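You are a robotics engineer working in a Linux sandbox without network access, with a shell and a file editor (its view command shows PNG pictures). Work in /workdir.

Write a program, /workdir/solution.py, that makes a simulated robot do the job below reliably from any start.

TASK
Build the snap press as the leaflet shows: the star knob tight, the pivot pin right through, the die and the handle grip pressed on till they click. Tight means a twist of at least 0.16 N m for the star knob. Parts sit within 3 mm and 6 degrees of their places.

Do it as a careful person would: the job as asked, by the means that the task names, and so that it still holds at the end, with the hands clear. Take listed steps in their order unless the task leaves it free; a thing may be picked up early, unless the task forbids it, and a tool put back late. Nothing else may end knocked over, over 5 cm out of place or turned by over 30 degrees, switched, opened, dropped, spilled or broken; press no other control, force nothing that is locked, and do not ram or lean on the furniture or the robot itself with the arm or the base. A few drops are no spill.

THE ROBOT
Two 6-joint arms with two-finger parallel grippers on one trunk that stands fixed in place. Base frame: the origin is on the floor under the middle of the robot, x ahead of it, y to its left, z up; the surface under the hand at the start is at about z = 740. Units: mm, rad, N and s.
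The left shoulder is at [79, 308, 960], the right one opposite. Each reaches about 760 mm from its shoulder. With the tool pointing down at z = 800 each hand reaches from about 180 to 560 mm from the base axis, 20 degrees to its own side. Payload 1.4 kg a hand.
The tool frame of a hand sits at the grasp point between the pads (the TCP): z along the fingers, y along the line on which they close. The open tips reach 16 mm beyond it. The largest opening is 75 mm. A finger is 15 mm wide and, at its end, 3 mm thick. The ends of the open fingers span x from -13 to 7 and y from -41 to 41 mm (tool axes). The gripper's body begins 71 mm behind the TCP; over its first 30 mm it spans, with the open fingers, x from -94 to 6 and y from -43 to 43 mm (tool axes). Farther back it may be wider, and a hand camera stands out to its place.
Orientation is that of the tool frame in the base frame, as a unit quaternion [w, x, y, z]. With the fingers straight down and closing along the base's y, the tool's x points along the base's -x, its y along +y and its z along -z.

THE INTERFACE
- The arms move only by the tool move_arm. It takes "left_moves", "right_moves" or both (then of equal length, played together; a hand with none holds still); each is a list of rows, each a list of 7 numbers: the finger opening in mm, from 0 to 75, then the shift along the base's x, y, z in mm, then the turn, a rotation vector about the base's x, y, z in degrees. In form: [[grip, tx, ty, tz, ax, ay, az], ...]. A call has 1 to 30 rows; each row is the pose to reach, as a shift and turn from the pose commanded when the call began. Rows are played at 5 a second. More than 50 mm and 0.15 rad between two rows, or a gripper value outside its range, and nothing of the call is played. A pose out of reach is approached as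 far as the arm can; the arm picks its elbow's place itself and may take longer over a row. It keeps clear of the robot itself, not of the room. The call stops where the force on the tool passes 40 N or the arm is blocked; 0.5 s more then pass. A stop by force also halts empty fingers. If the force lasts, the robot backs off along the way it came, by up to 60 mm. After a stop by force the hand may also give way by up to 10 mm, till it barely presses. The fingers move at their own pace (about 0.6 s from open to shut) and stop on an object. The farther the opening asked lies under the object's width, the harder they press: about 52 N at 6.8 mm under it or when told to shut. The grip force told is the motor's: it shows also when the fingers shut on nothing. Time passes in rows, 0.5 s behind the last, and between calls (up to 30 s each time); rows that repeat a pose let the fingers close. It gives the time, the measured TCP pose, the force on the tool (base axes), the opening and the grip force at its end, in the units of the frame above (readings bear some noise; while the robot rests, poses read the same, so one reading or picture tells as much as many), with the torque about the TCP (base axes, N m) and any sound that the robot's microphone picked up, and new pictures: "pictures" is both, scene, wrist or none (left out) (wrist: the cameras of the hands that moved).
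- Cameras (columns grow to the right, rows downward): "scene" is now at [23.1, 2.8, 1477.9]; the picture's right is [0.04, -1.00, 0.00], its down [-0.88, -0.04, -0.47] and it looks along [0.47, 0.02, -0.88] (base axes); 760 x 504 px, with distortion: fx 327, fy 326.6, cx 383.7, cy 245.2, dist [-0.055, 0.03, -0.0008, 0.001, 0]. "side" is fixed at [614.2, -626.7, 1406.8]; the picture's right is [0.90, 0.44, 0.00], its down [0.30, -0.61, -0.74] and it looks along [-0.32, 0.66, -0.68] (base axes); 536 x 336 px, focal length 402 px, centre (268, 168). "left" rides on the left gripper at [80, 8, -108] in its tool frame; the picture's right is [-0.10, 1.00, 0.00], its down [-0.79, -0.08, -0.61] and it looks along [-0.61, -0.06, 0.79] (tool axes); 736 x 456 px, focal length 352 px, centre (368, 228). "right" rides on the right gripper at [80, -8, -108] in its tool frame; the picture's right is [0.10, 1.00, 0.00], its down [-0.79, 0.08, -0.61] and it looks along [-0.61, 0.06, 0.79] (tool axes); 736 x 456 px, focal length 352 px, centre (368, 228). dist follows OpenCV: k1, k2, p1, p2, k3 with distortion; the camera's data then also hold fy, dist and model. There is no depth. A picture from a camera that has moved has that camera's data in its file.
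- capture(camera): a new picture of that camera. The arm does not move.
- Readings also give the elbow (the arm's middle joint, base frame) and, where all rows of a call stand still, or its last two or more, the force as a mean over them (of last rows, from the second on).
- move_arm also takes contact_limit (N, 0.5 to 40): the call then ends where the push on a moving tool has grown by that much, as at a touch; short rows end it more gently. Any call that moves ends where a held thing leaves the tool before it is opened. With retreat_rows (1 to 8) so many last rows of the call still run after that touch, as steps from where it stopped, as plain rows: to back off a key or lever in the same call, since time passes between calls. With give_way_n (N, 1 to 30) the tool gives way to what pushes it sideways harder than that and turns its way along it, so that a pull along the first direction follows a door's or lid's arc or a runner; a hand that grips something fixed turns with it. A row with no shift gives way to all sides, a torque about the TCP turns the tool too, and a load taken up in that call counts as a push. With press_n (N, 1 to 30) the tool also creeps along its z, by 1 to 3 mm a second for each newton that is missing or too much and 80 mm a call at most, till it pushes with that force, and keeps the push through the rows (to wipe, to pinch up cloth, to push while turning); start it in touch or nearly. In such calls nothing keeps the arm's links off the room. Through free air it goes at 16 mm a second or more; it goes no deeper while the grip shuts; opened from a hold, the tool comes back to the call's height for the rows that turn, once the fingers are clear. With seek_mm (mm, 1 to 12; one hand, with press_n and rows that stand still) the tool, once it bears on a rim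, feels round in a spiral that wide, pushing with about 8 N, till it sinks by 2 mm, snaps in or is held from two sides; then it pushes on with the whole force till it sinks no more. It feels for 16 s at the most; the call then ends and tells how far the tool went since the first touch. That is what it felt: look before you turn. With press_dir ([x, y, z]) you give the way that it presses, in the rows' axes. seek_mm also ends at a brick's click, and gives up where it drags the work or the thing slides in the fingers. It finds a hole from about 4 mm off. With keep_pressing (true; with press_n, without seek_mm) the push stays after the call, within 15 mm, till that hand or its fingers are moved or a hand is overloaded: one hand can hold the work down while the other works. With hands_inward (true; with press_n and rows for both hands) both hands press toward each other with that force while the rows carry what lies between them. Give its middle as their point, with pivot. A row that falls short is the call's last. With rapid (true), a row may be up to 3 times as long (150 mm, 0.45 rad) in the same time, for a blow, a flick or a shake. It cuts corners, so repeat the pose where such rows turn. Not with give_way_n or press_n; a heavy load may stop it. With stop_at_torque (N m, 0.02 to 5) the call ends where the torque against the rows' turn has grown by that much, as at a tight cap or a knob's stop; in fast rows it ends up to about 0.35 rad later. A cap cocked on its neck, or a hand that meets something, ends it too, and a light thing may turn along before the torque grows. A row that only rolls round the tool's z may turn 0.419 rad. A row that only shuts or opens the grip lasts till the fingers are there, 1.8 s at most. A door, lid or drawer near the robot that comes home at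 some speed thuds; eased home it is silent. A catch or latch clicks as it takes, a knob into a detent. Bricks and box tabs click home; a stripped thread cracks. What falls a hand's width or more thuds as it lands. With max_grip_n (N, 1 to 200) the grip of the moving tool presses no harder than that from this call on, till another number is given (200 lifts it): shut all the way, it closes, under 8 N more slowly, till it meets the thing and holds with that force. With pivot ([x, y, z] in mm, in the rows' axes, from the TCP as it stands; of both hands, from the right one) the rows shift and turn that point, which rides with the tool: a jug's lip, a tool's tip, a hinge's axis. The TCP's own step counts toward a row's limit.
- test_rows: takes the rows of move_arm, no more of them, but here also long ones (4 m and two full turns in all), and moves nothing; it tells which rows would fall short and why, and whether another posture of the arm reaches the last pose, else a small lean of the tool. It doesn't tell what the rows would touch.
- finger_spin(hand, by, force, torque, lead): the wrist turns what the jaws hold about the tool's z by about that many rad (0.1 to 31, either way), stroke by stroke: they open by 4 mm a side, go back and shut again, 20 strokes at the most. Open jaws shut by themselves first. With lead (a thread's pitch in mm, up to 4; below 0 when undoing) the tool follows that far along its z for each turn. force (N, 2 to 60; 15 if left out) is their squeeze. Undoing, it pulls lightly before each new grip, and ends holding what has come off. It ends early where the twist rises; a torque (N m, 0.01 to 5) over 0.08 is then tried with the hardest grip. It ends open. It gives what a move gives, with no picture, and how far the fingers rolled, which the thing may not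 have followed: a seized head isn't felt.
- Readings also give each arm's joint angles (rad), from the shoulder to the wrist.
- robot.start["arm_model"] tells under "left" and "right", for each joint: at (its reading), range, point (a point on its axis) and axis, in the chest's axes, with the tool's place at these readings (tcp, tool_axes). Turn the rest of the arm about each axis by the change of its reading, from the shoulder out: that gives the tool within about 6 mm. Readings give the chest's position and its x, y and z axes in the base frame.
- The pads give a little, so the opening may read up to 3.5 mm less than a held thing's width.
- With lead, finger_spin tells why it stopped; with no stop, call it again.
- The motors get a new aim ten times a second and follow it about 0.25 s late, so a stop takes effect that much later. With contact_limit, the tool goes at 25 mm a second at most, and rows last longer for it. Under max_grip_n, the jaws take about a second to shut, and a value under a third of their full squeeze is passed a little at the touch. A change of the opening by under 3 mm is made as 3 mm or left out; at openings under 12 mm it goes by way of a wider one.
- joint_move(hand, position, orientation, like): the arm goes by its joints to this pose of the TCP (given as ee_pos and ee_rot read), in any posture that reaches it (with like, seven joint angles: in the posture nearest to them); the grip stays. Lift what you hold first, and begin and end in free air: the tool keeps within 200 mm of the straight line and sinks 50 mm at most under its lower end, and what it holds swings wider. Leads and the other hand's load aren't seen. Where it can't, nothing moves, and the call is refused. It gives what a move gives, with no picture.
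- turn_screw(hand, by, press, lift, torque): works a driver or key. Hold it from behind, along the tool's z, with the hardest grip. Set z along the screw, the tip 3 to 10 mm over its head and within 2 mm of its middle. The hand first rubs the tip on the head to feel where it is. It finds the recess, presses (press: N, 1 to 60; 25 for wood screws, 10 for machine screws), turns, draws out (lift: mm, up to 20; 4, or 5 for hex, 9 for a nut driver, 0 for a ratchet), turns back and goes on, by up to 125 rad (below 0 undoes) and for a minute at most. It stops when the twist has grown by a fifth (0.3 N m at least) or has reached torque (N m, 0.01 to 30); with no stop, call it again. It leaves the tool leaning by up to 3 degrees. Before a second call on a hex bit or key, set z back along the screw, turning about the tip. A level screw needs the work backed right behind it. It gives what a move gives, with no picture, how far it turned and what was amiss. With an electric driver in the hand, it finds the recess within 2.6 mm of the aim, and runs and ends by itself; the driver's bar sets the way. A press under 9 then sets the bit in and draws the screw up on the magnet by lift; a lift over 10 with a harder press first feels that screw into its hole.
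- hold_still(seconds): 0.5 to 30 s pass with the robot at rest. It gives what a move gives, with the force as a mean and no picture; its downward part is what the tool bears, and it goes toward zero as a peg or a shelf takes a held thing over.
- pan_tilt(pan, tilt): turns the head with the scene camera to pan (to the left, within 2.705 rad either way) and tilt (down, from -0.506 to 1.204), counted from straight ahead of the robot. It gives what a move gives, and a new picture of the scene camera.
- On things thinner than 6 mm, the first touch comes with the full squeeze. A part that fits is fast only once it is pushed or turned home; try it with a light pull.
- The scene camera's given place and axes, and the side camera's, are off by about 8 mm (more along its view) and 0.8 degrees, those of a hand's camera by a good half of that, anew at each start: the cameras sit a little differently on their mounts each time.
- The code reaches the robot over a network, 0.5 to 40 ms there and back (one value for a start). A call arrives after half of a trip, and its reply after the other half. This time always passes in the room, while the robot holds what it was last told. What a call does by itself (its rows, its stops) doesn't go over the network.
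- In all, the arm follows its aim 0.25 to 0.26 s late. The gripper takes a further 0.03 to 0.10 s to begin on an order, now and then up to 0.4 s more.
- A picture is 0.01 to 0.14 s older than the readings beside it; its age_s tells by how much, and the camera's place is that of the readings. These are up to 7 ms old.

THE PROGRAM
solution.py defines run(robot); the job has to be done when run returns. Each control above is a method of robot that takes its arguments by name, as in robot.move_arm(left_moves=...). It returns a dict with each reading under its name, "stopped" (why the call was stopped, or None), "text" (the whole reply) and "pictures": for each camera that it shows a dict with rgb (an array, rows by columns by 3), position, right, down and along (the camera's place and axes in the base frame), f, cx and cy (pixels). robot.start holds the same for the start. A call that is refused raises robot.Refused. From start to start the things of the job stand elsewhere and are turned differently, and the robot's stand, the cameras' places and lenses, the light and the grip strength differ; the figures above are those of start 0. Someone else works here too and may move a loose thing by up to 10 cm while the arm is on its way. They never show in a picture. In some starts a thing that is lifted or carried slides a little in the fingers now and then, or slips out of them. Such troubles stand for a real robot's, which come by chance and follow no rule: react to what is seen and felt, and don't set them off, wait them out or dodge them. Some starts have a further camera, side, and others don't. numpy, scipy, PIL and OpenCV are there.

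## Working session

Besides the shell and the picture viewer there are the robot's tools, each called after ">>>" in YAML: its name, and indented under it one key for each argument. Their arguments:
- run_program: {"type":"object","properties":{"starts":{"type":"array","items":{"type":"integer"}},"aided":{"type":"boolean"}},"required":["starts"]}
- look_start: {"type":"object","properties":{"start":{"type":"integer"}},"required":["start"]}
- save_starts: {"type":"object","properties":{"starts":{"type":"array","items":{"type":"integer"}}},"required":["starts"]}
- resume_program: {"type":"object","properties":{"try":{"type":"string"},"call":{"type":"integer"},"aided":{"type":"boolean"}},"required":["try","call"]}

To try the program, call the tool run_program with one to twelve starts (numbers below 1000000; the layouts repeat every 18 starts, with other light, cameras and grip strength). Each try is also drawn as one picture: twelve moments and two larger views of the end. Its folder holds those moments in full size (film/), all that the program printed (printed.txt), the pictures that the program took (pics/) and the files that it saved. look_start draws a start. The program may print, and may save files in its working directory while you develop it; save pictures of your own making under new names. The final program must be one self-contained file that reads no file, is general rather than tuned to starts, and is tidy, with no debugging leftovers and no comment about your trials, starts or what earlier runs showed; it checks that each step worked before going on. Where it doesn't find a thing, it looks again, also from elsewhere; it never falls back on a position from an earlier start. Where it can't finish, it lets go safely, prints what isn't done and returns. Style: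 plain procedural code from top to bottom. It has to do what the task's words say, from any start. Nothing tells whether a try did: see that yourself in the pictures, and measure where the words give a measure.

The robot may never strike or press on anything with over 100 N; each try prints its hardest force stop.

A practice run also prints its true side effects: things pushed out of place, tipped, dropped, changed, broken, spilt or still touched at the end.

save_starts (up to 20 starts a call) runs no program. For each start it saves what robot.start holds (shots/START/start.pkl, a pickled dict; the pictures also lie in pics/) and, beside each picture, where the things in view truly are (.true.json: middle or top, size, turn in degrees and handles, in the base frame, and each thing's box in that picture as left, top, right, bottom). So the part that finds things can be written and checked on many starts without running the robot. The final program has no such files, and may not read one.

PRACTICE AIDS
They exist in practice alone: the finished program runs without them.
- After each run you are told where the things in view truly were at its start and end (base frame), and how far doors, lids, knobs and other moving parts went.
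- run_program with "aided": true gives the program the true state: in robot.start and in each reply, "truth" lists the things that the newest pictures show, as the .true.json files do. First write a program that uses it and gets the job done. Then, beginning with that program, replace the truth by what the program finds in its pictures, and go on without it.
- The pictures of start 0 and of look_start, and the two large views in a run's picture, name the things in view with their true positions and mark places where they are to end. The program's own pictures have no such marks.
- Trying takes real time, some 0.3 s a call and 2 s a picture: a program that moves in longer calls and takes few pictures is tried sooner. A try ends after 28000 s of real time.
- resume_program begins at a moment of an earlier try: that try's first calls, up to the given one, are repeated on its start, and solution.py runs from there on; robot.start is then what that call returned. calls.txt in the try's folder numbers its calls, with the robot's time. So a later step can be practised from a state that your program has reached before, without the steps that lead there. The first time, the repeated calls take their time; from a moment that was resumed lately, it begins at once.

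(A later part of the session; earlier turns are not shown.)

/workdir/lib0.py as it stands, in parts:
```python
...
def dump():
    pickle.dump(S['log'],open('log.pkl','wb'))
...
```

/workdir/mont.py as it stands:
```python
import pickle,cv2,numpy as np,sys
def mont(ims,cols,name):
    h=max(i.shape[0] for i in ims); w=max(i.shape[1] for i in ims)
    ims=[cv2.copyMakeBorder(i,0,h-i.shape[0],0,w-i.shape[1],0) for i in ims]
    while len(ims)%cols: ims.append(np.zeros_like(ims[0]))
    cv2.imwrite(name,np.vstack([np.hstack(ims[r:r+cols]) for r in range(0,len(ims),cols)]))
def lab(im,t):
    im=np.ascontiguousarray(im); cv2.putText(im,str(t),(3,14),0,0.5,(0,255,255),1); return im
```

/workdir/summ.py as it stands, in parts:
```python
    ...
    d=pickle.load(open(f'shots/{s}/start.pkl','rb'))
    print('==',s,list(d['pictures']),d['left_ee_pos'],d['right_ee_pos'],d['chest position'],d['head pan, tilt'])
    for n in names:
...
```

View /workdir/v/a.png

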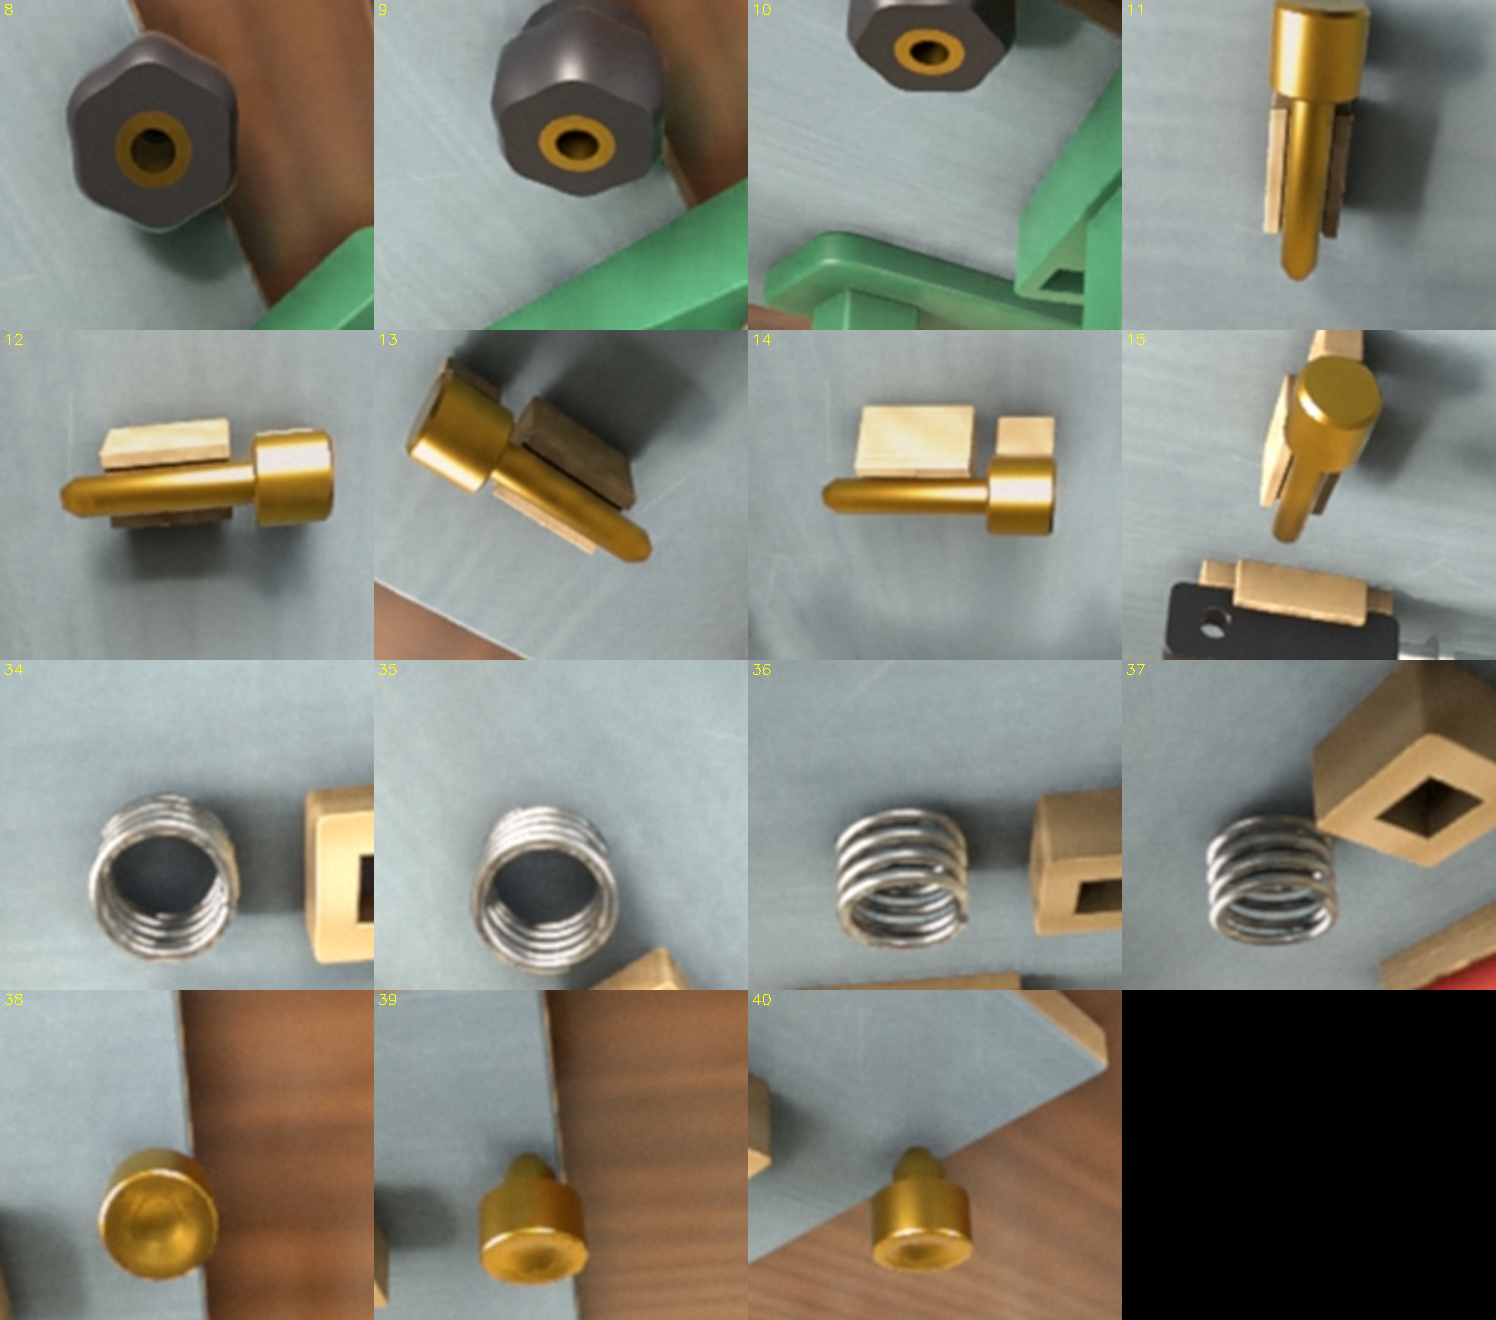

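View /workdir/v/b.png

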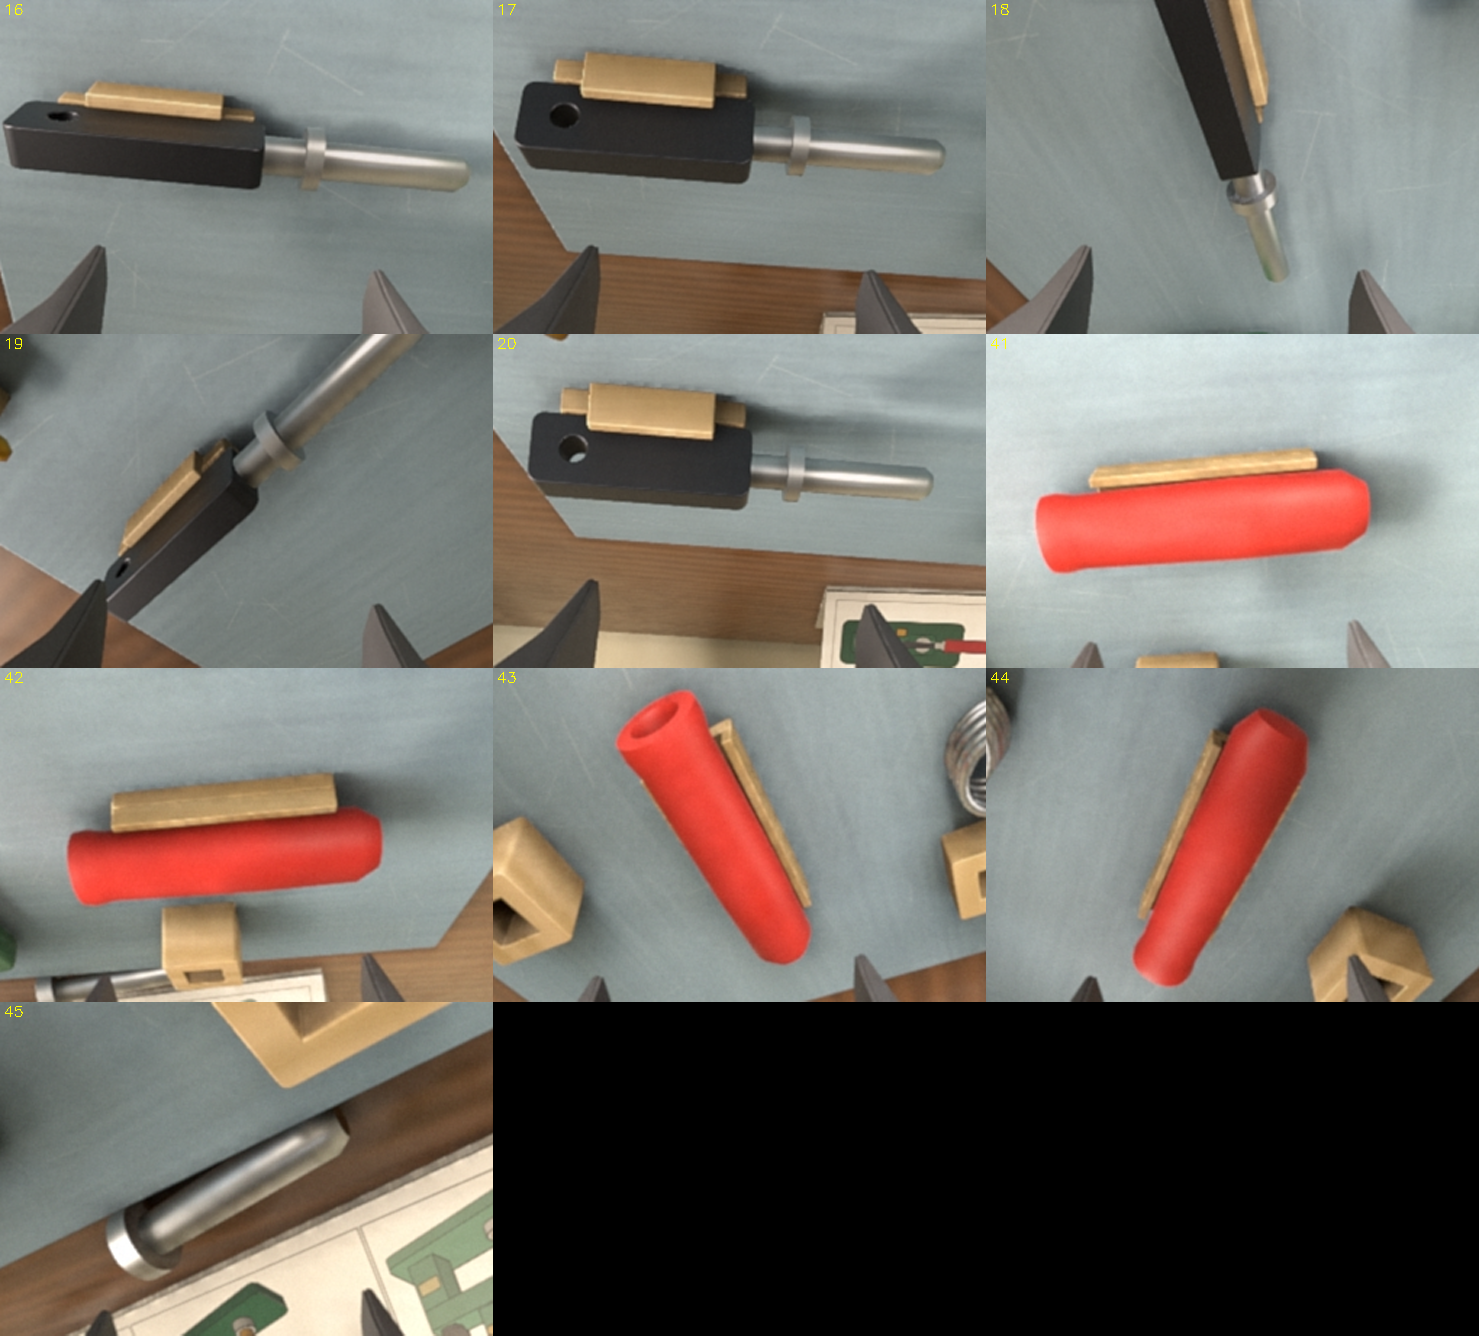

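```bash
cd /workdir; cat > vcore.py <<'E'
import math
import numpy as np, cv2
from scipy.spatial import ConvexHull
from scipy.spatial.transform import Rotation

# ---------------------------------------------------------------- poses
def rot(v): return cv2.Rodrigues(np.asarray(v,float).reshape(3))[0]
def rotvec(R): return Rotation.from_matrix(R).as_rotvec()
def rx(d): return rot([math.radians(d),0,0])
def ry(d): return rot([0,math.radians(d),0])
def rz(d): return rot([0,0,math.radians(d)])
def pose(R=None,p=(0,0,0)):
    T=np.eye(4)
    if R is not None: T[:3,:3]=R
    T[:3,3]=p
    return T
def inv(T): return pose(T[:3,:3].T,-T[:3,:3].T@T[:3,3])
def apply(T,X): return np.asarray(X,float)@T[:3,:3].T+T[:3,3]
def step(d): return pose(rot(d[3:]),d[:3])
def gap(A,B):
    D=inv(A)@B
    return np.r_[D[:3,3],rotvec(D[:3,:3])]
def skew(v): return np.array([[0,-v[2],v[1]],[v[2],0,-v[0]],[-v[1],v[0],0]])
def adjoint(T):
    R=T[:3,:3]; A=np.zeros((6,6)); A[:3,:3]=A[3:,3:]=R; A[:3,3:]=skew(T[:3,3])@R
    return A
def unit(v):
    v=np.asarray(v,float); return v/np.maximum(np.linalg.norm(v,axis=-1,keepdims=True),1e-9)

# ---------------------------------------------------------------- shapes
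def ring(r,z,x=0,y=0,n=24):
    a=np.arange(n)*2*np.pi/n; r=r*(1+(1-math.cos(math.pi/n))*2/3)
    return np.c_[x+r*np.cos(a),y+r*np.sin(a),np.full(n,float(z))]
def lathe(profile,x=0,y=0,n=24): return np.vstack([ring(r,z,x,y,n) for r,z in profile])
def oblong(x0,x1,y0,y1,z,r=0):
    if r<=0: return np.array([[x1,y1,z],[x0,y1,z],[x0,y0,z],[x1,y0,z]],float)
    a=np.radians([0,30,60,90]); out=[]
    for k,(x,y) in enumerate(((x1-r,y1-r),(x0+r,y1-r),(x0+r,y0+r),(x1-r,y0+r))):
        out.append(np.c_[x+r*np.cos(a+k*np.pi/2),y+r*np.sin(a+k*np.pi/2),np.full(4,float(z))])
    return np.vstack(out)
def slab(x0,x1,y0,y1,z0,z1,r=0,top=0,foot=0):
    def layer(e,z): return oblong(x0+e,x1-e,y0+e,y1-e,z,max(r-e,.2) if r else 0)
    low=[layer(foot,z0),layer(.3*foot,z0+.3*foot),layer(0,z0+foot)] if foot else [layer(0,z0)]
    high=[layer(0,z1-top),layer(.3*top,z1-.3*top),layer(top,z1)] if top else [layer(0,z1)]
    return np.vstack(low+high)
def solid(points,paint,crease=False): return dict(V=np.asarray(points,float),paint=paint,crease=crease)
def mark(points,normal,paint): return dict(V=np.asarray(points,float),paint=paint,normal=np.asarray(normal,float))
PAINTS=['any','green','steel','brass','black','red','board','wood','dark','finger','label','none']
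def build(items):
    """Edges of convex solids, and of loops drawn on their faces."""
    V,E,N,own,paint,kind,solids=[],[],[],[],[],[],[]; n=0
    for it in items:
        P=it['V']; k=PAINTS.index(it['paint'])
        if 'normal' in it:
            i=np.arange(len(P)); e=np.c_[i,np.roll(i,-1)]
            side=unit(np.cross(P[e[:,1]]-P[i],it['normal']))
            side*=np.sign(np.sum(side*(P-P.mean(0))))
            nn=np.stack([np.tile(it['normal'],(len(P),1)),side],1); kd=np.full(len(e),2); o=-1
        else:
            H=ConvexHull(P); eq=H.equations
            f,c=np.nonzero(H.neighbors>np.arange(len(eq))[:,None]); g=H.neighbors[f,c]
            cos=np.sum(eq[f,:3]*eq[g,:3],1); keep=cos<.99995
            e=np.c_[H.simplices[f,(c+1)%3],H.simplices[f,(c+2)%3]][keep]
            nn=np.stack([eq[f,:3],eq[g,:3]],1)[keep]; kd=((cos[keep]<.8)&it['crease']).astype(int); o=len(solids)
            c0=(P.min(0)+P.max(0))/2
            solids.append(dict(planes=np.unique(eq.round(4),axis=0),paint=k,mid=c0,radius=np.linalg.norm(P-c0,axis=1).max(),V=P[H.vertices]))
        V.append(P);E.append(e+n);N.append(nn);own.append(np.full(len(e),o));paint.append(np.full(len(e),k));kind.append(kd);n+=len(P)
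    return dict(V=np.vstack(V),E=np.vstack(E),N=np.vstack(N),own=np.hstack(own),paint=np.hstack(paint),kind=np.hstack(kind),solids=solids)

# ---------------------------------------------------------------- pictures
def ramp(x,a,b): return np.clip((x-a)/(b-a),0,1)
def paint_score(c,paint):
    r,g,b=c[...,0],c[...,1],c[...,2]; top=np.maximum(np.maximum(r,g),b)+8
    if paint=='green': return ramp((g-np.maximum(r,b*1.04))/top,.03,.13)*ramp((g-r)/top,.1,.25)
    if paint=='red': return ramp((r-np.maximum(g,b))/top,.3,.5)*ramp((g-b)/top,.2,.1)
    if paint=='brass': return ramp((np.minimum(g,r)-b)/top,.25,.42)*ramp((r-g)/top,-.1,0)
    if paint=='board': return ramp((b-r)/top,-.12,0)*ramp((g-b)/top,.2,.1)
    if paint in('steel','black','finger'): return ramp((top-8-np.minimum(np.minimum(r,g),b))/(top+15),.42,.25)
    return np.ones_like(r)
def project(view,Xc): return Xc[:,:2]/np.maximum(Xc[:,2:],1e-3)*view['f']+view['c']
def hits(sol,eye,D):
    """Where the rays eye + t D enter and leave a solid."""
    t0=np.full(len(D),np.inf); t1=np.full(len(D),-np.inf)
    m=sol['mid']-eye; near=np.nonzero(m@m-(D@m)**2/np.sum(D*D,1)<sol['radius']**2)[0]
    if len(near):
        P=sol['planes']; den=D[near]@P[:,:3].T; den[den==0]=1e-12
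        t=-(P[:,:3]@eye+P[:,3])/den
        a=np.where(den<0,t,-np.inf).max(1); b=np.where(den>0,t,np.inf).min(1); ok=(a<b)&(b>0)
        t0[near[ok]]=a[ok]; t1[near[ok]]=b[ok]
    return t0,t1
def outline(view,model,T,others=(),spacing=4.):
    """Visible edge points of a model at pose T in the camera's frame."""
    eye=inv(T)[:3,3]; V,E=model['V'],model['E']
    look=unit(eye-V[E[:,0]]); f=np.einsum('ekj,ej->ek',model['N'],look)
    kind=model['kind']; rim=(f[:,0]*f[:,1]<0)&(kind<2)
    idx=np.nonzero(rim|((kind==1)&(f.min(1)>.12))|((kind==2)&(f[:,0]>.2)))[0]
    idx=idx[model['paint'][idx]!=PAINTS.index('none')]
    A,B=apply(T,V[E[idx,0]]),apply(T,V[E[idx,1]])
    depth=np.maximum((A[:,2]+B[:,2])/2,60)
    length=np.linalg.norm(np.cross(B-A,unit(A+B)),axis=1)*view['f']/depth
    ends=np.cumsum(length); at=np.arange(spacing/2,ends[-1] if len(ends) else 0,spacing)
    k=np.searchsorted(ends,at); t=1-(ends[k]-at)/length[k]; e=idx[k]
    Xc=A[k]+(B-A)[k]*t[:,None]; uv=project(view,Xc); h,w=view['rgb'].shape[:2]
    ok=(Xc[:,2]>25)&(uv[:,0]>3)&(uv[:,0]<w-4)&(uv[:,1]>3)&(uv[:,1]<h-4)
    k,t,e,Xc,uv=k[ok],t[ok],e[ok],Xc[ok],uv[ok]
    d=(B-A)[k]; tang=unit(d[:,:2]-Xc[:,:2]*d[:,2:]/Xc[:,2:]); nrm=np.c_[tang[:,1],-tang[:,0]]
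    out=np.where(kind[e,None]==2,model['N'][e,1],model['N'][e].sum(1))@T[:3,:3].T
    nrm*=np.where(np.sum(nrm*(out[:,:2]-Xc[:,:2]*out[:,2:]/Xc[:,2:]),1)<0,-1,1)[:,None]
    shift=np.c_[nrm,np.zeros(len(nrm))]*Xc[:,2:]/view['f']*1.5
    D=np.vstack([Xc-shift*.2,Xc+shift]); n=len(Xc); slack=1-.8/np.linalg.norm(Xc,axis=1)
    seen=np.ones(n,bool); back=np.zeros(n,int); back_t=np.full(n,np.inf)
    for j,(m,M) in enumerate([(model,T)]+list(others)):
        I=inv(M); Dm=D@I[:3,:3].T
        for s,sol in enumerate(m['solids']):
            t0,t1=hits(sol,I[:3,3],Dm)
            if j==0: t0[np.tile(model['own'][e]==s,2)]=np.inf
            seen&=(t0[:n]>slack-(kind[e]==2)*.004)&(t0[n:]>.96)
            nearer=t0[n:]<back_t; back[nearer]=sol['paint']; back_t[nearer]=t0[n:][nearer]
    paint=model['paint'][e]
    inner=~rim[e]&(kind[e]<2)|(back==paint)&(kind[e]<2)
    flush=inner&rim[e]&(back_t<1.012)
    seen&=~flush
    X=V[E[e,0]]*(1-t[:,None])+V[E[e,1]]*t[:,None]
    return {k:v[seen] for k,v in dict(X=X,uv=uv,n=nrm,paint=paint,inner=inner,e=e,t=t,back=back).items()}
def find_edges(view,o,reach):
    """Edge candidates along each point's normal: offsets in pixels, and weights."""
    s=np.arange(-reach-4,reach+4.01,.5); n=o['n']; tang=np.c_[-n[:,1],n[:,0]]
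    c=0
    for k in(-1,0,1):
        P=((o['uv']+k*tang)[:,None]+n[:,None]*s[None,:,None]).astype(np.float32)
        c=c+cv2.remap(view['img'],P[...,0],P[...,1],cv2.INTER_LINEAR,borderMode=cv2.BORDER_REPLICATE)/3
    d=c[:,3:]-c[:,:-3]; lum=d.mean(2)
    g=np.sqrt(lum**2+3*np.mean((d-lum[...,None])**2,2)); s=(s[3:]+s[:-3])/2; c=(c[:,1:-2]+c[:,2:-1])/2
    m=5; mid=g[:,m:-m]; lo=g[:,m-1:-m-1]; hi=g[:,m+1:-m+1]
    at=s[m:-m]+.25*np.clip((hi-lo)/np.maximum(2*mid-lo-hi,1e-6),-1,1)
    cin,cout=c[:,:-2*m],c[:,2*m:]
    rel=mid/(12+.12*np.maximum(cin.mean(2),cout.mean(2))); w=rel**2/(rel**2+.25)*((mid>=lo)&(mid>hi))*ramp(mid/cv2.dilate(g,np.ones((1,13),np.uint8))[:,m:-m],.1,.6)
    for k in np.unique(o['paint']):
        name=PAINTS[k]; i=o['paint']==k; a,b=paint_score(cin[i],name),paint_score(cout[i],name)
        darker=ramp((cout[i].mean(2)-cin[i].mean(2))/(cout[i].mean(2)+10),-.05,.25)
        if name in('green','red','brass','board'): gate=a*(1-.9*b)
        elif name in('black','finger'): gate=a*np.maximum(.3+.7*darker,1-b)
        elif name=='dark': gate=darker
        else: gate=a
        w[i]*=np.where(o['inner'][i,None],.4*a*b,.03+.97*gate)
    best=np.argsort(-w,1)[:,:5]
    return np.take_along_axis(at,best,1),np.take_along_axis(w,best,1)
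def make_view(pic):
    rgb=pic['rgb']
    T=pose(np.array([pic['right'],pic['down'],pic['along']]).T,pic['position']); T[:3,:3]=Rotation.from_matrix(T[:3,:3]).as_matrix()
    return dict(rgb=rgb,img=rgb.astype(np.float32),f=pic['f'],c=np.array([pic['cx']-.5,pic['cy']-.5]),T=T)
def pull(view,o,cand,T,sigma):
    """Residuals, weights and Jacobian (by a step in the model's own frame)."""
    Xc=apply(T,o['X']); r=np.sum((project(view,Xc)-o['uv'])*o['n'],1)
    at,w=cand; p=w*np.exp(-.5*((at-r[:,None])/sigma)**2); tot=p.sum(1)
    res=(p*at).sum(1)/np.maximum(tot,1e-9)-r; wt=tot/(tot+.25)
    a=np.c_[o['n'],-np.sum(o['n']*Xc[:,:2],1)/Xc[:,2]]*view['f']/Xc[:,2:]@T[:3,:3]
    return res,wt,np.c_[a,np.cross(o['X'],a)],p.max(1)
E
cat > dbg.py <<'E'
from vcore import *
from mont import mont,lab
import pickle
np.set_printoptions(precision=2,suppress=True,linewidth=170)
def draw(view,items,k=2,box=None,occ=(),pad=20,spacing=3):
    im=cv2.resize(view['rgb'][:,:,::-1],None,fx=k,fy=k,interpolation=cv2.INTER_CUBIC); allp=[]
    for i,(m,T) in enumerate(items):
        o=outline(view,m,T,[x for j,x in enumerate(items) if j!=i]+list(occ),spacing)
        for p,inn in zip(o['uv'],o['inner']):
            cv2.circle(im,tuple(np.round(((p+.5)*k-.5)*8).astype(int)),6,(0,255,255) if inn else (255,0,255),-1,cv2.LINE_AA,3)
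        if i==0 or box=='all': allp.append(o['uv'])
    if box in('auto','all'):
        P=np.vstack(allp)
        if len(P)==0: return im[:50,:50]
        a=np.maximum(P.min(0)-pad,0)*k; b=(P.max(0)+pad)*k; return im[int(a[1]):int(b[1]),int(a[0]):int(b[0])]
    if box: return im[int(box[1]*k):int(box[3]*k),int(box[0]*k):int(box[2]*k)]
    return im
E
python3 -c "
from dbg import *
L=pickle.load(open('runs/005_start12/log.pkl','rb'))
def im(i): return L[i][2]['pictures'][L[i][1]]['rgb'][:,:,::-1]
def grid(a,k,x0,y0):
    a=cv2.resize(a,None,fx=k,fy=k,interpolation=cv2.INTER_CUBIC)
    for x in range(0,a.shape[1]//k,20):
        cv2.line(a,(x*k,0),(x*k,6),(0,255,255)); cv2.putText(a,str(x+x0),(x*k-8,16),0,.35,(0,255,255))
    for y in range(0,a.shape[0]//k,20):
        cv2.line(a,(0,y*k),(6,y*k),(0,255,255)); cv2.putText(a,str(y+y0),(8,y*k+4),0,.35,(0,255,255))
    return a
mont([grid(im(30)[0:260,220:520],3,220,0),grid(im(21)[0:260,300:500],3,300,0)],2,'v/a.png')
"
```

```text
(no output)
```

View /workdir/v/a.png

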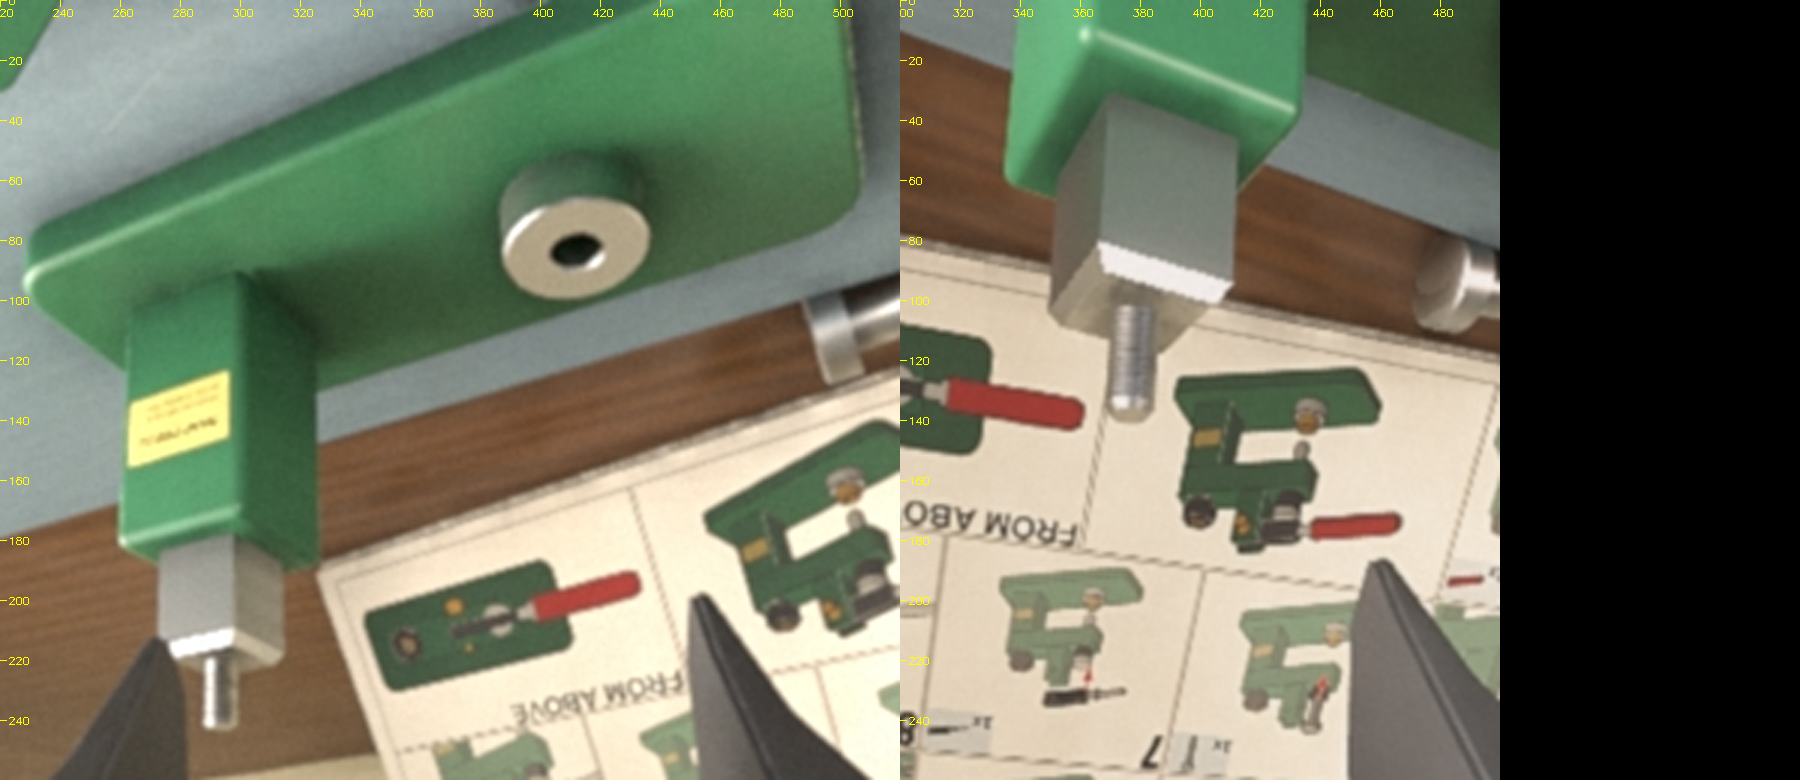

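```bash
cd /workdir; cat > shapefit.py <<'E'
from dbg import *
def silhouette(view,model,T,paint=None,k=1):
    h,w=view['rgb'].shape[:2]; m=np.zeros((h//k,w//k),np.uint8)
    sols=sorted(model['solids'],key=lambda s:-apply(T,s['mid'])[2])
    for s in sols:
        Xc=apply(T,s['V'])
        if Xc[:,2].min()<15: continue
        P=cv2.convexHull(np.round(((project(view,Xc)+.5)/k-.5)*8).astype(np.int32))
        cv2.fillConvexPoly(m,P,1 if paint is None or PAINTS[s['paint']]==paint else 0,cv2.LINE_8,3)
    return m
def shift_to(view,model,T,paint,reach=60):
    m=silhouette(view,model,T,paint).astype(np.float32)
    sc=paint_score(view['img'],paint).astype(np.float32)-.5
    k=m-.6*(cv2.dilate(m,np.ones((13,13)))-m)
    S=cv2.matchTemplate(cv2.copyMakeBorder(sc,reach,reach,reach,reach,0),k,cv2.TM_CCORR)
    x,y=np.array(cv2.minMaxLoc(S)[3])-reach
    ys,xs=np.nonzero(m); c=np.array([xs.mean(),ys.mean()])
    a=unit(np.r_[(c-view['c'])/view['f'],1]); b=unit(np.r_[(c+[x,y]-view['c'])/view['f'],1])
    return pose(rot(np.cross(a,b)))@T
def fit1(view,model,T,occ=(),sched=((16,(8,6,4)),(10,(4,3,2)),(5,(2,1.2,1))),prior=None):
    T0=T.copy(); W=np.diag(1/np.array([15,15,15,.1,.1,.1])**2) if prior is None else prior
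    for reach,sig in sched:
        o=outline(view,model,T,occ)
        if len(o['X'])<5: return T,0,W
        c=find_edges(view,o,reach)
        for s in sig:
            for _ in range(3):
                r,w,J,p=pull(view,o,c,T,s); w=w/(s*s+1)
                H=J.T@(J*w[:,None])+W
                T=T@step(np.linalg.solve(H,J.T@(w*r)-W@gap(T0,T)))
    return T,p.mean(),H
def shapefit(make,par,free,data,rounds=((6,2.5),(5,1.6),(4,1.1),(4,.9),(4,.8)),psig=3.):
    """data: list of [view,T,occ]; updates T in place"""
    par=dict(par); p0=np.array([par[k] for k in free])
    for reach,s in rounds:
        m=build(make(par)); dV=[]
        for k in free:
            q=dict(par); q[k]+=.02; dV.append((np.vstack([i['V'] for i in make(q)])-m['V'])/.02)
        dV=np.array(dV); obs=[]
        for v,T,occ in data:
            o=outline(v,m,T,occ,3); e=m['E'][o['e']]
            o['dX']=dV[:,e[:,0]]*(1-o['t'][:,None])+dV[:,e[:,1]]*o['t'][:,None]
            obs.append((o,find_edges(v,o,reach)))
        for it in range(4):
            n=len(free); Hs=np.eye(n)/psig**2; gs=-(np.array([par[k] for k in free])-p0)/psig**2; back=[]; sc=[]
            for d,(o,c) in zip(data,obs):
                r,w,J,p=pull(d[0],o,c,d[1],s); sc.append(p.mean())
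                Jp=np.einsum('ij,kij->ik',J[:,:3],o['dX'])
                A=J.T@(J*w[:,None])+np.diag(1/np.array([5,5,5,.05,.05,.05])**2); B=J.T@(Jp*w[:,None]); ga=J.T@(w*r)
                Ai=np.linalg.inv(A); Hs+=Jp.T@(Jp*w[:,None])-B.T@Ai@B; gs+=Jp.T@(w*r)-B.T@Ai@ga; back.append((Ai,B,ga))
            dp=np.linalg.solve(Hs,gs)
            for k,x in zip(free,dp): par[k]+=x
            for d,(o,c),(Ai,B,ga) in zip(data,obs,back):
                d[1]=d[1]@step(Ai@(ga-B@dp)); o['X']=o['X']+np.einsum('k,kij->ij',dp,o['dX'])
    sd=np.sqrt(np.diag(np.linalg.inv(Hs)))
    print(' '.join(f'{k}={par[k]:.2f}({x:.2f})' for k,x in zip(free,sd))); print(np.array(sc))
    return par
def rough_fingers(g=75):
    out=[]
    for s in(-1,1):
        P=[[x,s*(g/2+t),z] for x,t,z in[(8,-3,17),(8,5,17),(-6,-3,17),(-6,5,17),(-10,25,-70),(10,-3,-70),(-90,-3,-70),(-90,25,-70),(10,25,-70)]]
        out.append(solid(P,'finger'))
    out.append(solid(slab(-94,6,-60,60,-110,-71),'finger'))
    return build(out)
def cam_in_tool(h):
    s=1 if h=='left' else -1
    a=unit([-.61,-.06*s,.79]); r=np.array([-.0985*s,.995,0]); r=unit(r-a*(a@r))
    return pose(np.array([r,np.cross(a,r),a]).T,[80,8*s,-108])
E
cat > f_base.py <<'E'
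from shapefit import *
BP=dict(ph=14,pr=10,pf=2,py=-65,cx=18,cy=20,ch=82,cr=3,cf=2,qw=11.5,qh=110,qc=2.5,qz=3.5,sr=4,sh=130,ay=35,ar=17,ah=28,hr=5.8,l0=42,l1=62,lw=15,px=42,y0=-100,y1=105)
def base(p):
    y=p['py']
    return [solid(slab(-p['px'],p['px'],p['y0'],p['y1'],0,p['ph'],p['pr'],p['pf']),'green'),
      solid(slab(-p['cx'],p['cx'],y-p['cy'],y+p['cy'],p['ph']-2,p['ch'],p['cr'],p['cf']),'green'),
      solid(np.vstack([oblong(-w,w,y-w,y+w,z) for w,z in((p['qw'],p['ch']),(p['qw'],p['qh']-p['qz']),(p['qw']-p['qc'],p['qh']))]),'steel',True),
      solid(lathe([(p['sr'],p['qh']),(p['sr'],p['sh']-1.5),(p['sr']-1.3,p['sh'])],0,y,16),'steel'),
      solid(lathe([(p['ar'],p['ph']),(p['ar'],p['ah'])],0,p['ay']),'steel',True),
      mark(ring(p['hr'],p['ah'],0,p['ay']),[0,0,1],'dark'),
      mark([[-p['cx'],y+a*p['lw'],z] for a,z in((-1,p['l0']),(1,p['l0']),(1,p['l1']),(-1,p['l1']))],[-1,0,0],'label')]
if __name__=='__main__':
    L=pickle.load(open('runs/005_start12/log.pkl','rb'))
    W=pose(None,[485,50,749]); F=rough_fingers(); data=[]
    m=build(base(BP))
    for i in (21,22,27,28,29,30,31,32,33,4,5,23):
        h=L[i][1]; v=make_view(L[i][2]['pictures'][h]); occ=[(F,inv(cam_in_tool(h)))]
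        T=shift_to(v,m,inv(v['T'])@W,'green'); T,s,H=fit1(v,m,T,occ); data.append([v,T,occ]); print(i,s,gap(v['T'],W@inv(T))*[1,1,1,57.3,57.3,57.3])
    mont([lab(draw(v,[(m,T)],1.4,(180,0,540,280),occ),i) for i,(v,T,occ) in enumerate(data)],3,'v/a.png')
    pickle.dump(data,open('v/bdata.pkl','wb'))
E
time python3 f_base.py
```

```text
21 0.5146026099695931 [ 3.32 -1.65 -7.66 -2.25 -1.45  0.37]
22 0.4075958507809514 [ 6.24 -1.81 -6.43 -1.3  -1.27 -1.02]
27 0.4618629369105452 [-17.32  -2.31  -8.89   1.28   2.69   1.18]
28 0.4677213823501233 [-13.34  13.35  -2.89   4.07   2.29   0.31]
29 0.4155114273582747 [-1.79  2.08 -0.8   1.99  0.36  0.23]
30 0.5006828607703222 [-15.01  -0.35  -8.4    1.47   2.6    0.98]
31 0.36326173224732783 [-12.1    1.52  -9.49   2.39   2.68   1.04]
32 0.504923382490351 [-2.84 -0.55 -2.93  1.66  0.95  0.13]
33 0.512610914969827 [-4.97 -3.5  -5.1   1.12  0.79  0.32]
4 0.5324473011346775 [-7.92 -8.52 -0.82 -2.83  1.51  0.64]
5 0.47655288303105686 [ 5.81 -5.02 -4.26 -1.86 -1.03 -1.47]
23 0.5343475437335328 [-3.47 -8.83 -1.9  -0.19  1.12  0.58]
real	0m0.865s
user	0m0.851s
sys	0m0.224s
```

View /workdir/v/a.png

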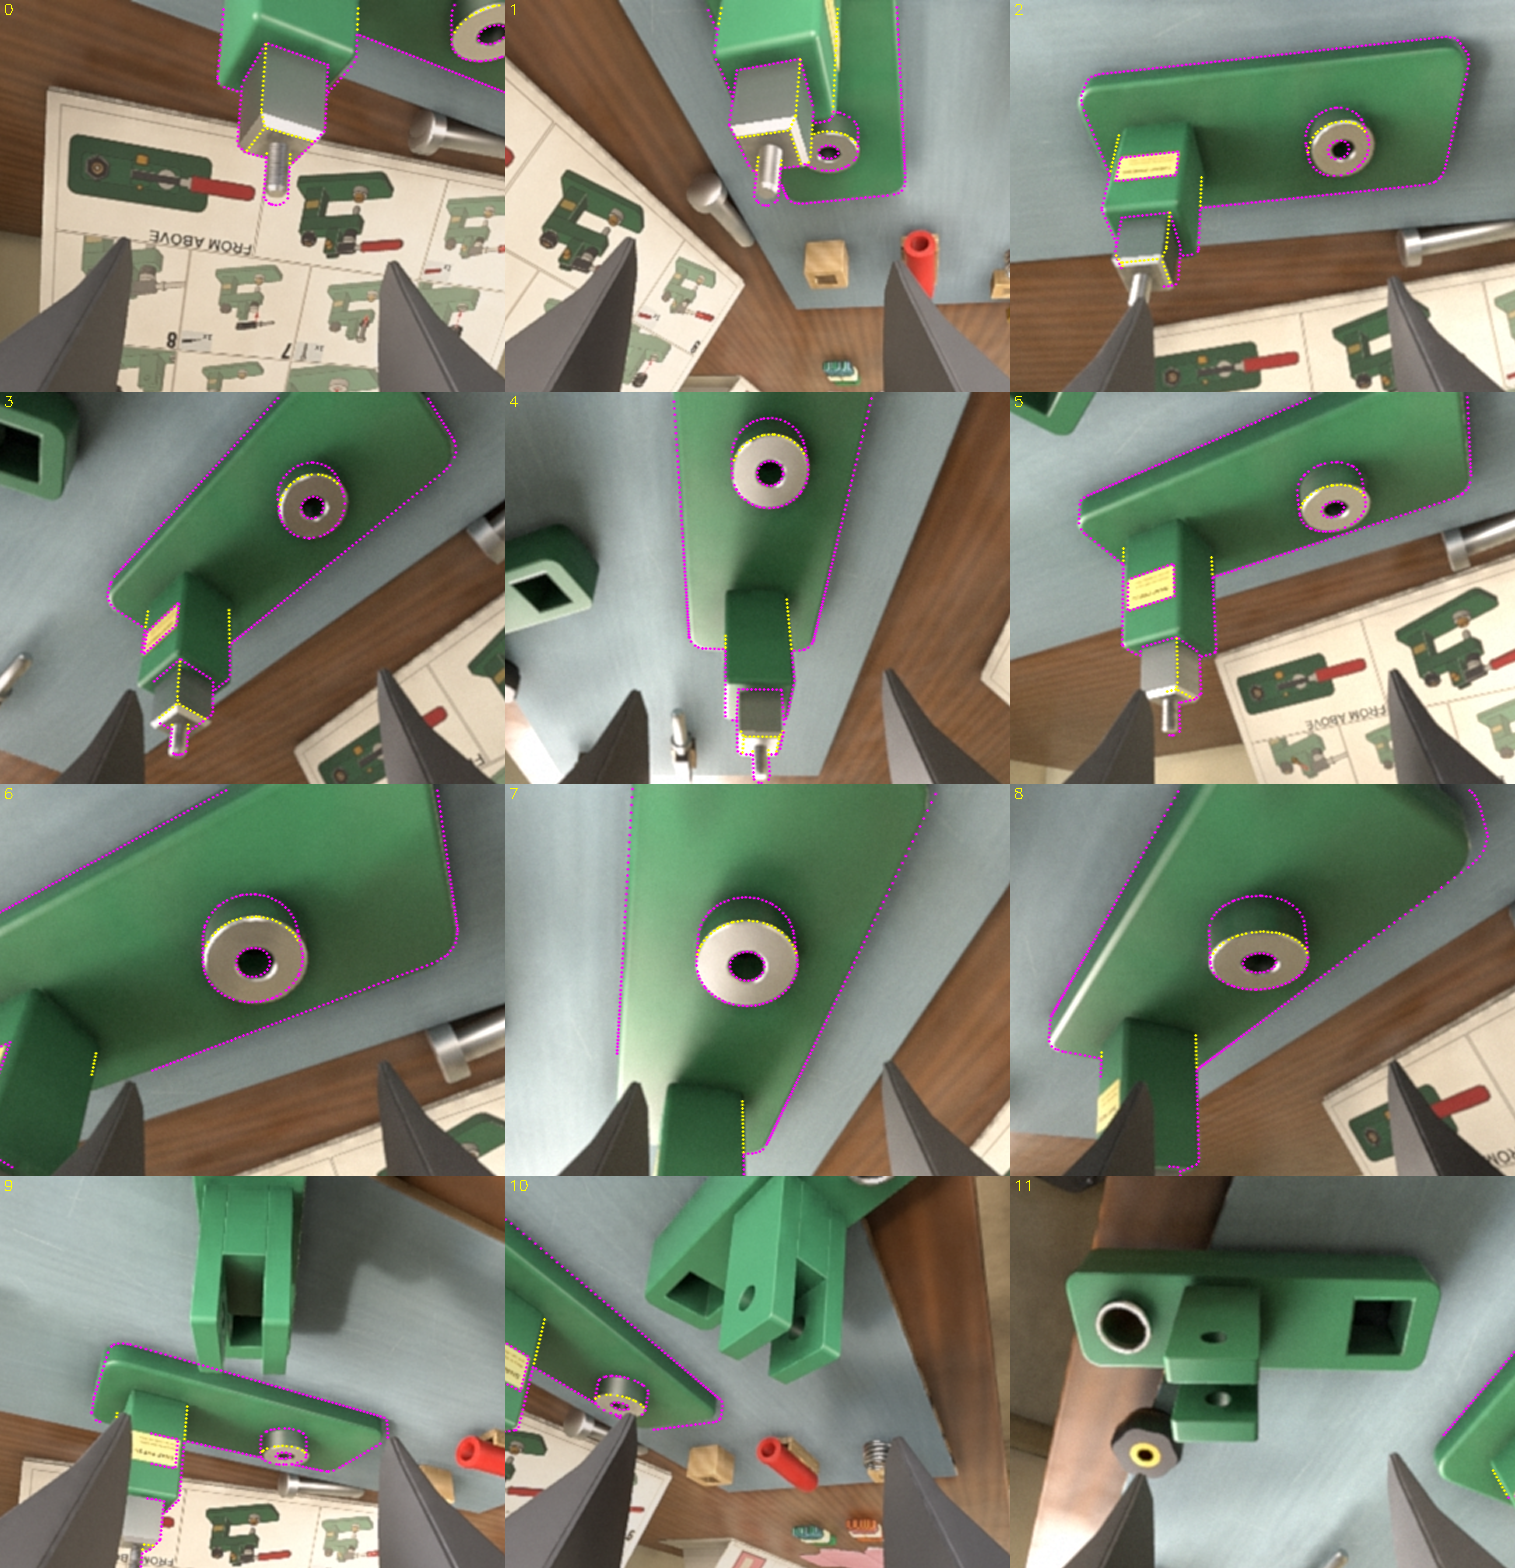

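```bash
cd /workdir; cat > t1.py <<'E'
from f_base import *
data=pickle.load(open('v/bdata.pkl','rb'))[:11]
free=[k for k in BP if k not in('px','y0','y1')]
P=shapefit(base,BP,free,data,((8,4),(8,3),(6,2.5),(5,1.6),(4,1.1),(4,.9),(4,.8),(4,.8)))
m=build(base(P))
mont([lab(draw(v,[(m,T)],2,(190,0,540,270),occ),i) for i,(v,T,occ) in enumerate(data) if i in(0,1,5,8)],2,'v/a.png')
E
time python3 t1.py
cat > f_head.py <<'E'
from shapefit import *
HP=dict(y0=-22,y1=120,bw=18,bh=28,br=7,bf=1.2,t0=51,t1=81,tw=19,sw=8,fl=52,th=87,tf=1.2,hy=66,hz=68,hr=4.2,qw=12.2,oy=100,ro=11,ri=9.3,rh=32)
def head(p):
    o=[solid(slab(-p['bw'],p['bw'],p['y0'],p['y1'],0,p['bh'],p['br'],p['bf']),'green'),
       solid(slab(-p['sw']-1,p['sw']+1,p['t0'],p['t1'],p['bh']-2,p['fl']),'green',True),
       solid(lathe([(p['ro'],p['bh']),(p['ro'],p['rh'])],0,p['oy']),'steel'),
       mark(ring(p['ri'],p['rh'],0,p['oy']),[0,0,1],'dark'),
       mark(oblong(-p['qw'],p['qw'],-p['qw'],p['qw'],p['bh']),[0,0,1],'dark')]
    for s in(-1,1):
        a,b=sorted((s*p['sw'],s*p['tw']))
        o.append(solid(slab(a,b,p['t0'],p['t1'],p['bh']-2,p['th'],p['tf']+.3,p['tf']),'green'))
        c=ring(p['hr'],0,p['hy'],p['hz'],16)
        o.append(mark(np.c_[np.full(16,s*p['tw']),c[:,:2]],[s,0,0],'dark'))
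        o.append(mark(np.c_[np.full(16,s*p['sw']),c[:,:2]],[-s,0,0],'dark'))
    return o
if __name__=='__main__':
    L=pickle.load(open('runs/005_start12/log.pkl','rb'))
    W=pose(rz(24+90),[321,-6,749])@pose(None,[0,-49,0]); F=rough_fingers(); data=[]
    m=build(head(HP))
    for i in (0,1,2,3,4,5,6,7,23,24,25,26):
        h=L[i][1]; v=make_view(L[i][2]['pictures'][h]); occ=[(F,inv(cam_in_tool(h)))]
        T=shift_to(v,m,inv(v['T'])@W,'green'); T,s,H=fit1(v,m,T,occ); data.append([v,T,occ]); print(i,s,gap(v['T'],W@inv(T))*[1,1,1,57.3,57.3,57.3])
    P=shapefit(head,HP,[k for k in HP if k not in('y0','y1')],data,((10,6),(10,4),(8,4),(8,3),(6,2.5),(5,1.6),(4,1.1),(4,.9),(4,.8),(4,.8)))
    m=build(head(P))
    mont([lab(draw(v,[(m,T)],1.45,(200,0,545,220),occ),i) for i,(v,T,occ) in enumerate(data)],3,'v/b.png')
    pickle.dump(data,open('v/hdata.pkl','wb'))
E
python3 f_head.py
```

```text
ph=14.52(0.17) pr=13.21(0.24) pf=3.51(0.24) py=-60.64(0.14) cx=19.28(0.08) cy=19.28(0.16) ch=83.52(0.17) cr=4.38(0.41) cf=3.60(0.27) qw=11.06(0.04) qh=111.69(0.18) qc=1.93(0.09) qz=2.81(0.27) sr=3.85(0.07) sh=128.88(0.25) ay=40.00(0.10) ar=17.20(0.04) ah=27.57(0.14) hr=5.95(0.06) l0=43.72(0.20) l1=62.60(0.20) lw=15.42(0.11)
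[0.6  0.52 0.62 0.57 0.44 0.65 0.6  0.52 0.55 0.64 0.64]
0 0.350240719142951 [-7.32  3.34 -8.92 -0.33  2.74  3.  ]
1 0.2602517268560558 [  8.08   5.97 -13.6   -0.73  -0.55   0.98]
2 0.27150061279833154 [ 9.89  0.91  4.55 -0.94 -1.67 -2.25]
3 0.3098244067097407 [20.11  6.57  6.38  1.17 -5.54 -1.97]
4 0.276303974052894 [  1.44   2.76 -41.84  -3.22   2.2   -0.46]
5 0.26049425120008585 [ -3.25   3.72 -28.16  -3.15   2.88  -0.57]
6 0.3663393994559601 [ 2.04  6.62 -8.29 -0.24  0.88 -1.69]
7 0.32323671198977955 [-12.89   9.62   7.35   2.88   4.57   3.71]
23 0.30927014697707983 [ -9.6  -10.99  -6.4   -0.32   3.39  -0.06]
24 0.26839847964877683 [ -5.13 -11.3   -9.04  -0.4    2.    -0.06]
25 0.3358869098846437 [-5.73 11.06 -8.89  5.03  1.88 -0.17]
26 0.30460860127969225 [-24.53  -2.11  -5.79   1.89   6.17   1.35]
bw=18.74(0.05) bh=29.40(0.20) br=6.37(0.17) bf=0.04(0.07) t0=48.44(0.11) t1=76.15(0.12) tw=15.09(0.05) sw=6.75(0.05) fl=60.54(0.29) th=86.11(0.26) tf=0.00(0.16) hy=62.36(0.15) hz=72.74(0.27) hr=4.13(0.06) qw=11.36(0.03) oy=100.13(0.10) ro=8.40(0.05) ri=8.37(0.04) rh=34.04(0.21)
[0.58 0.6  0.67 0.68 0.46 0.62 0.64 0.55 0.54 0.45 0.41 0.53]
real	0m0.809s
user	0m0.959s
sys	0m0.055s
```

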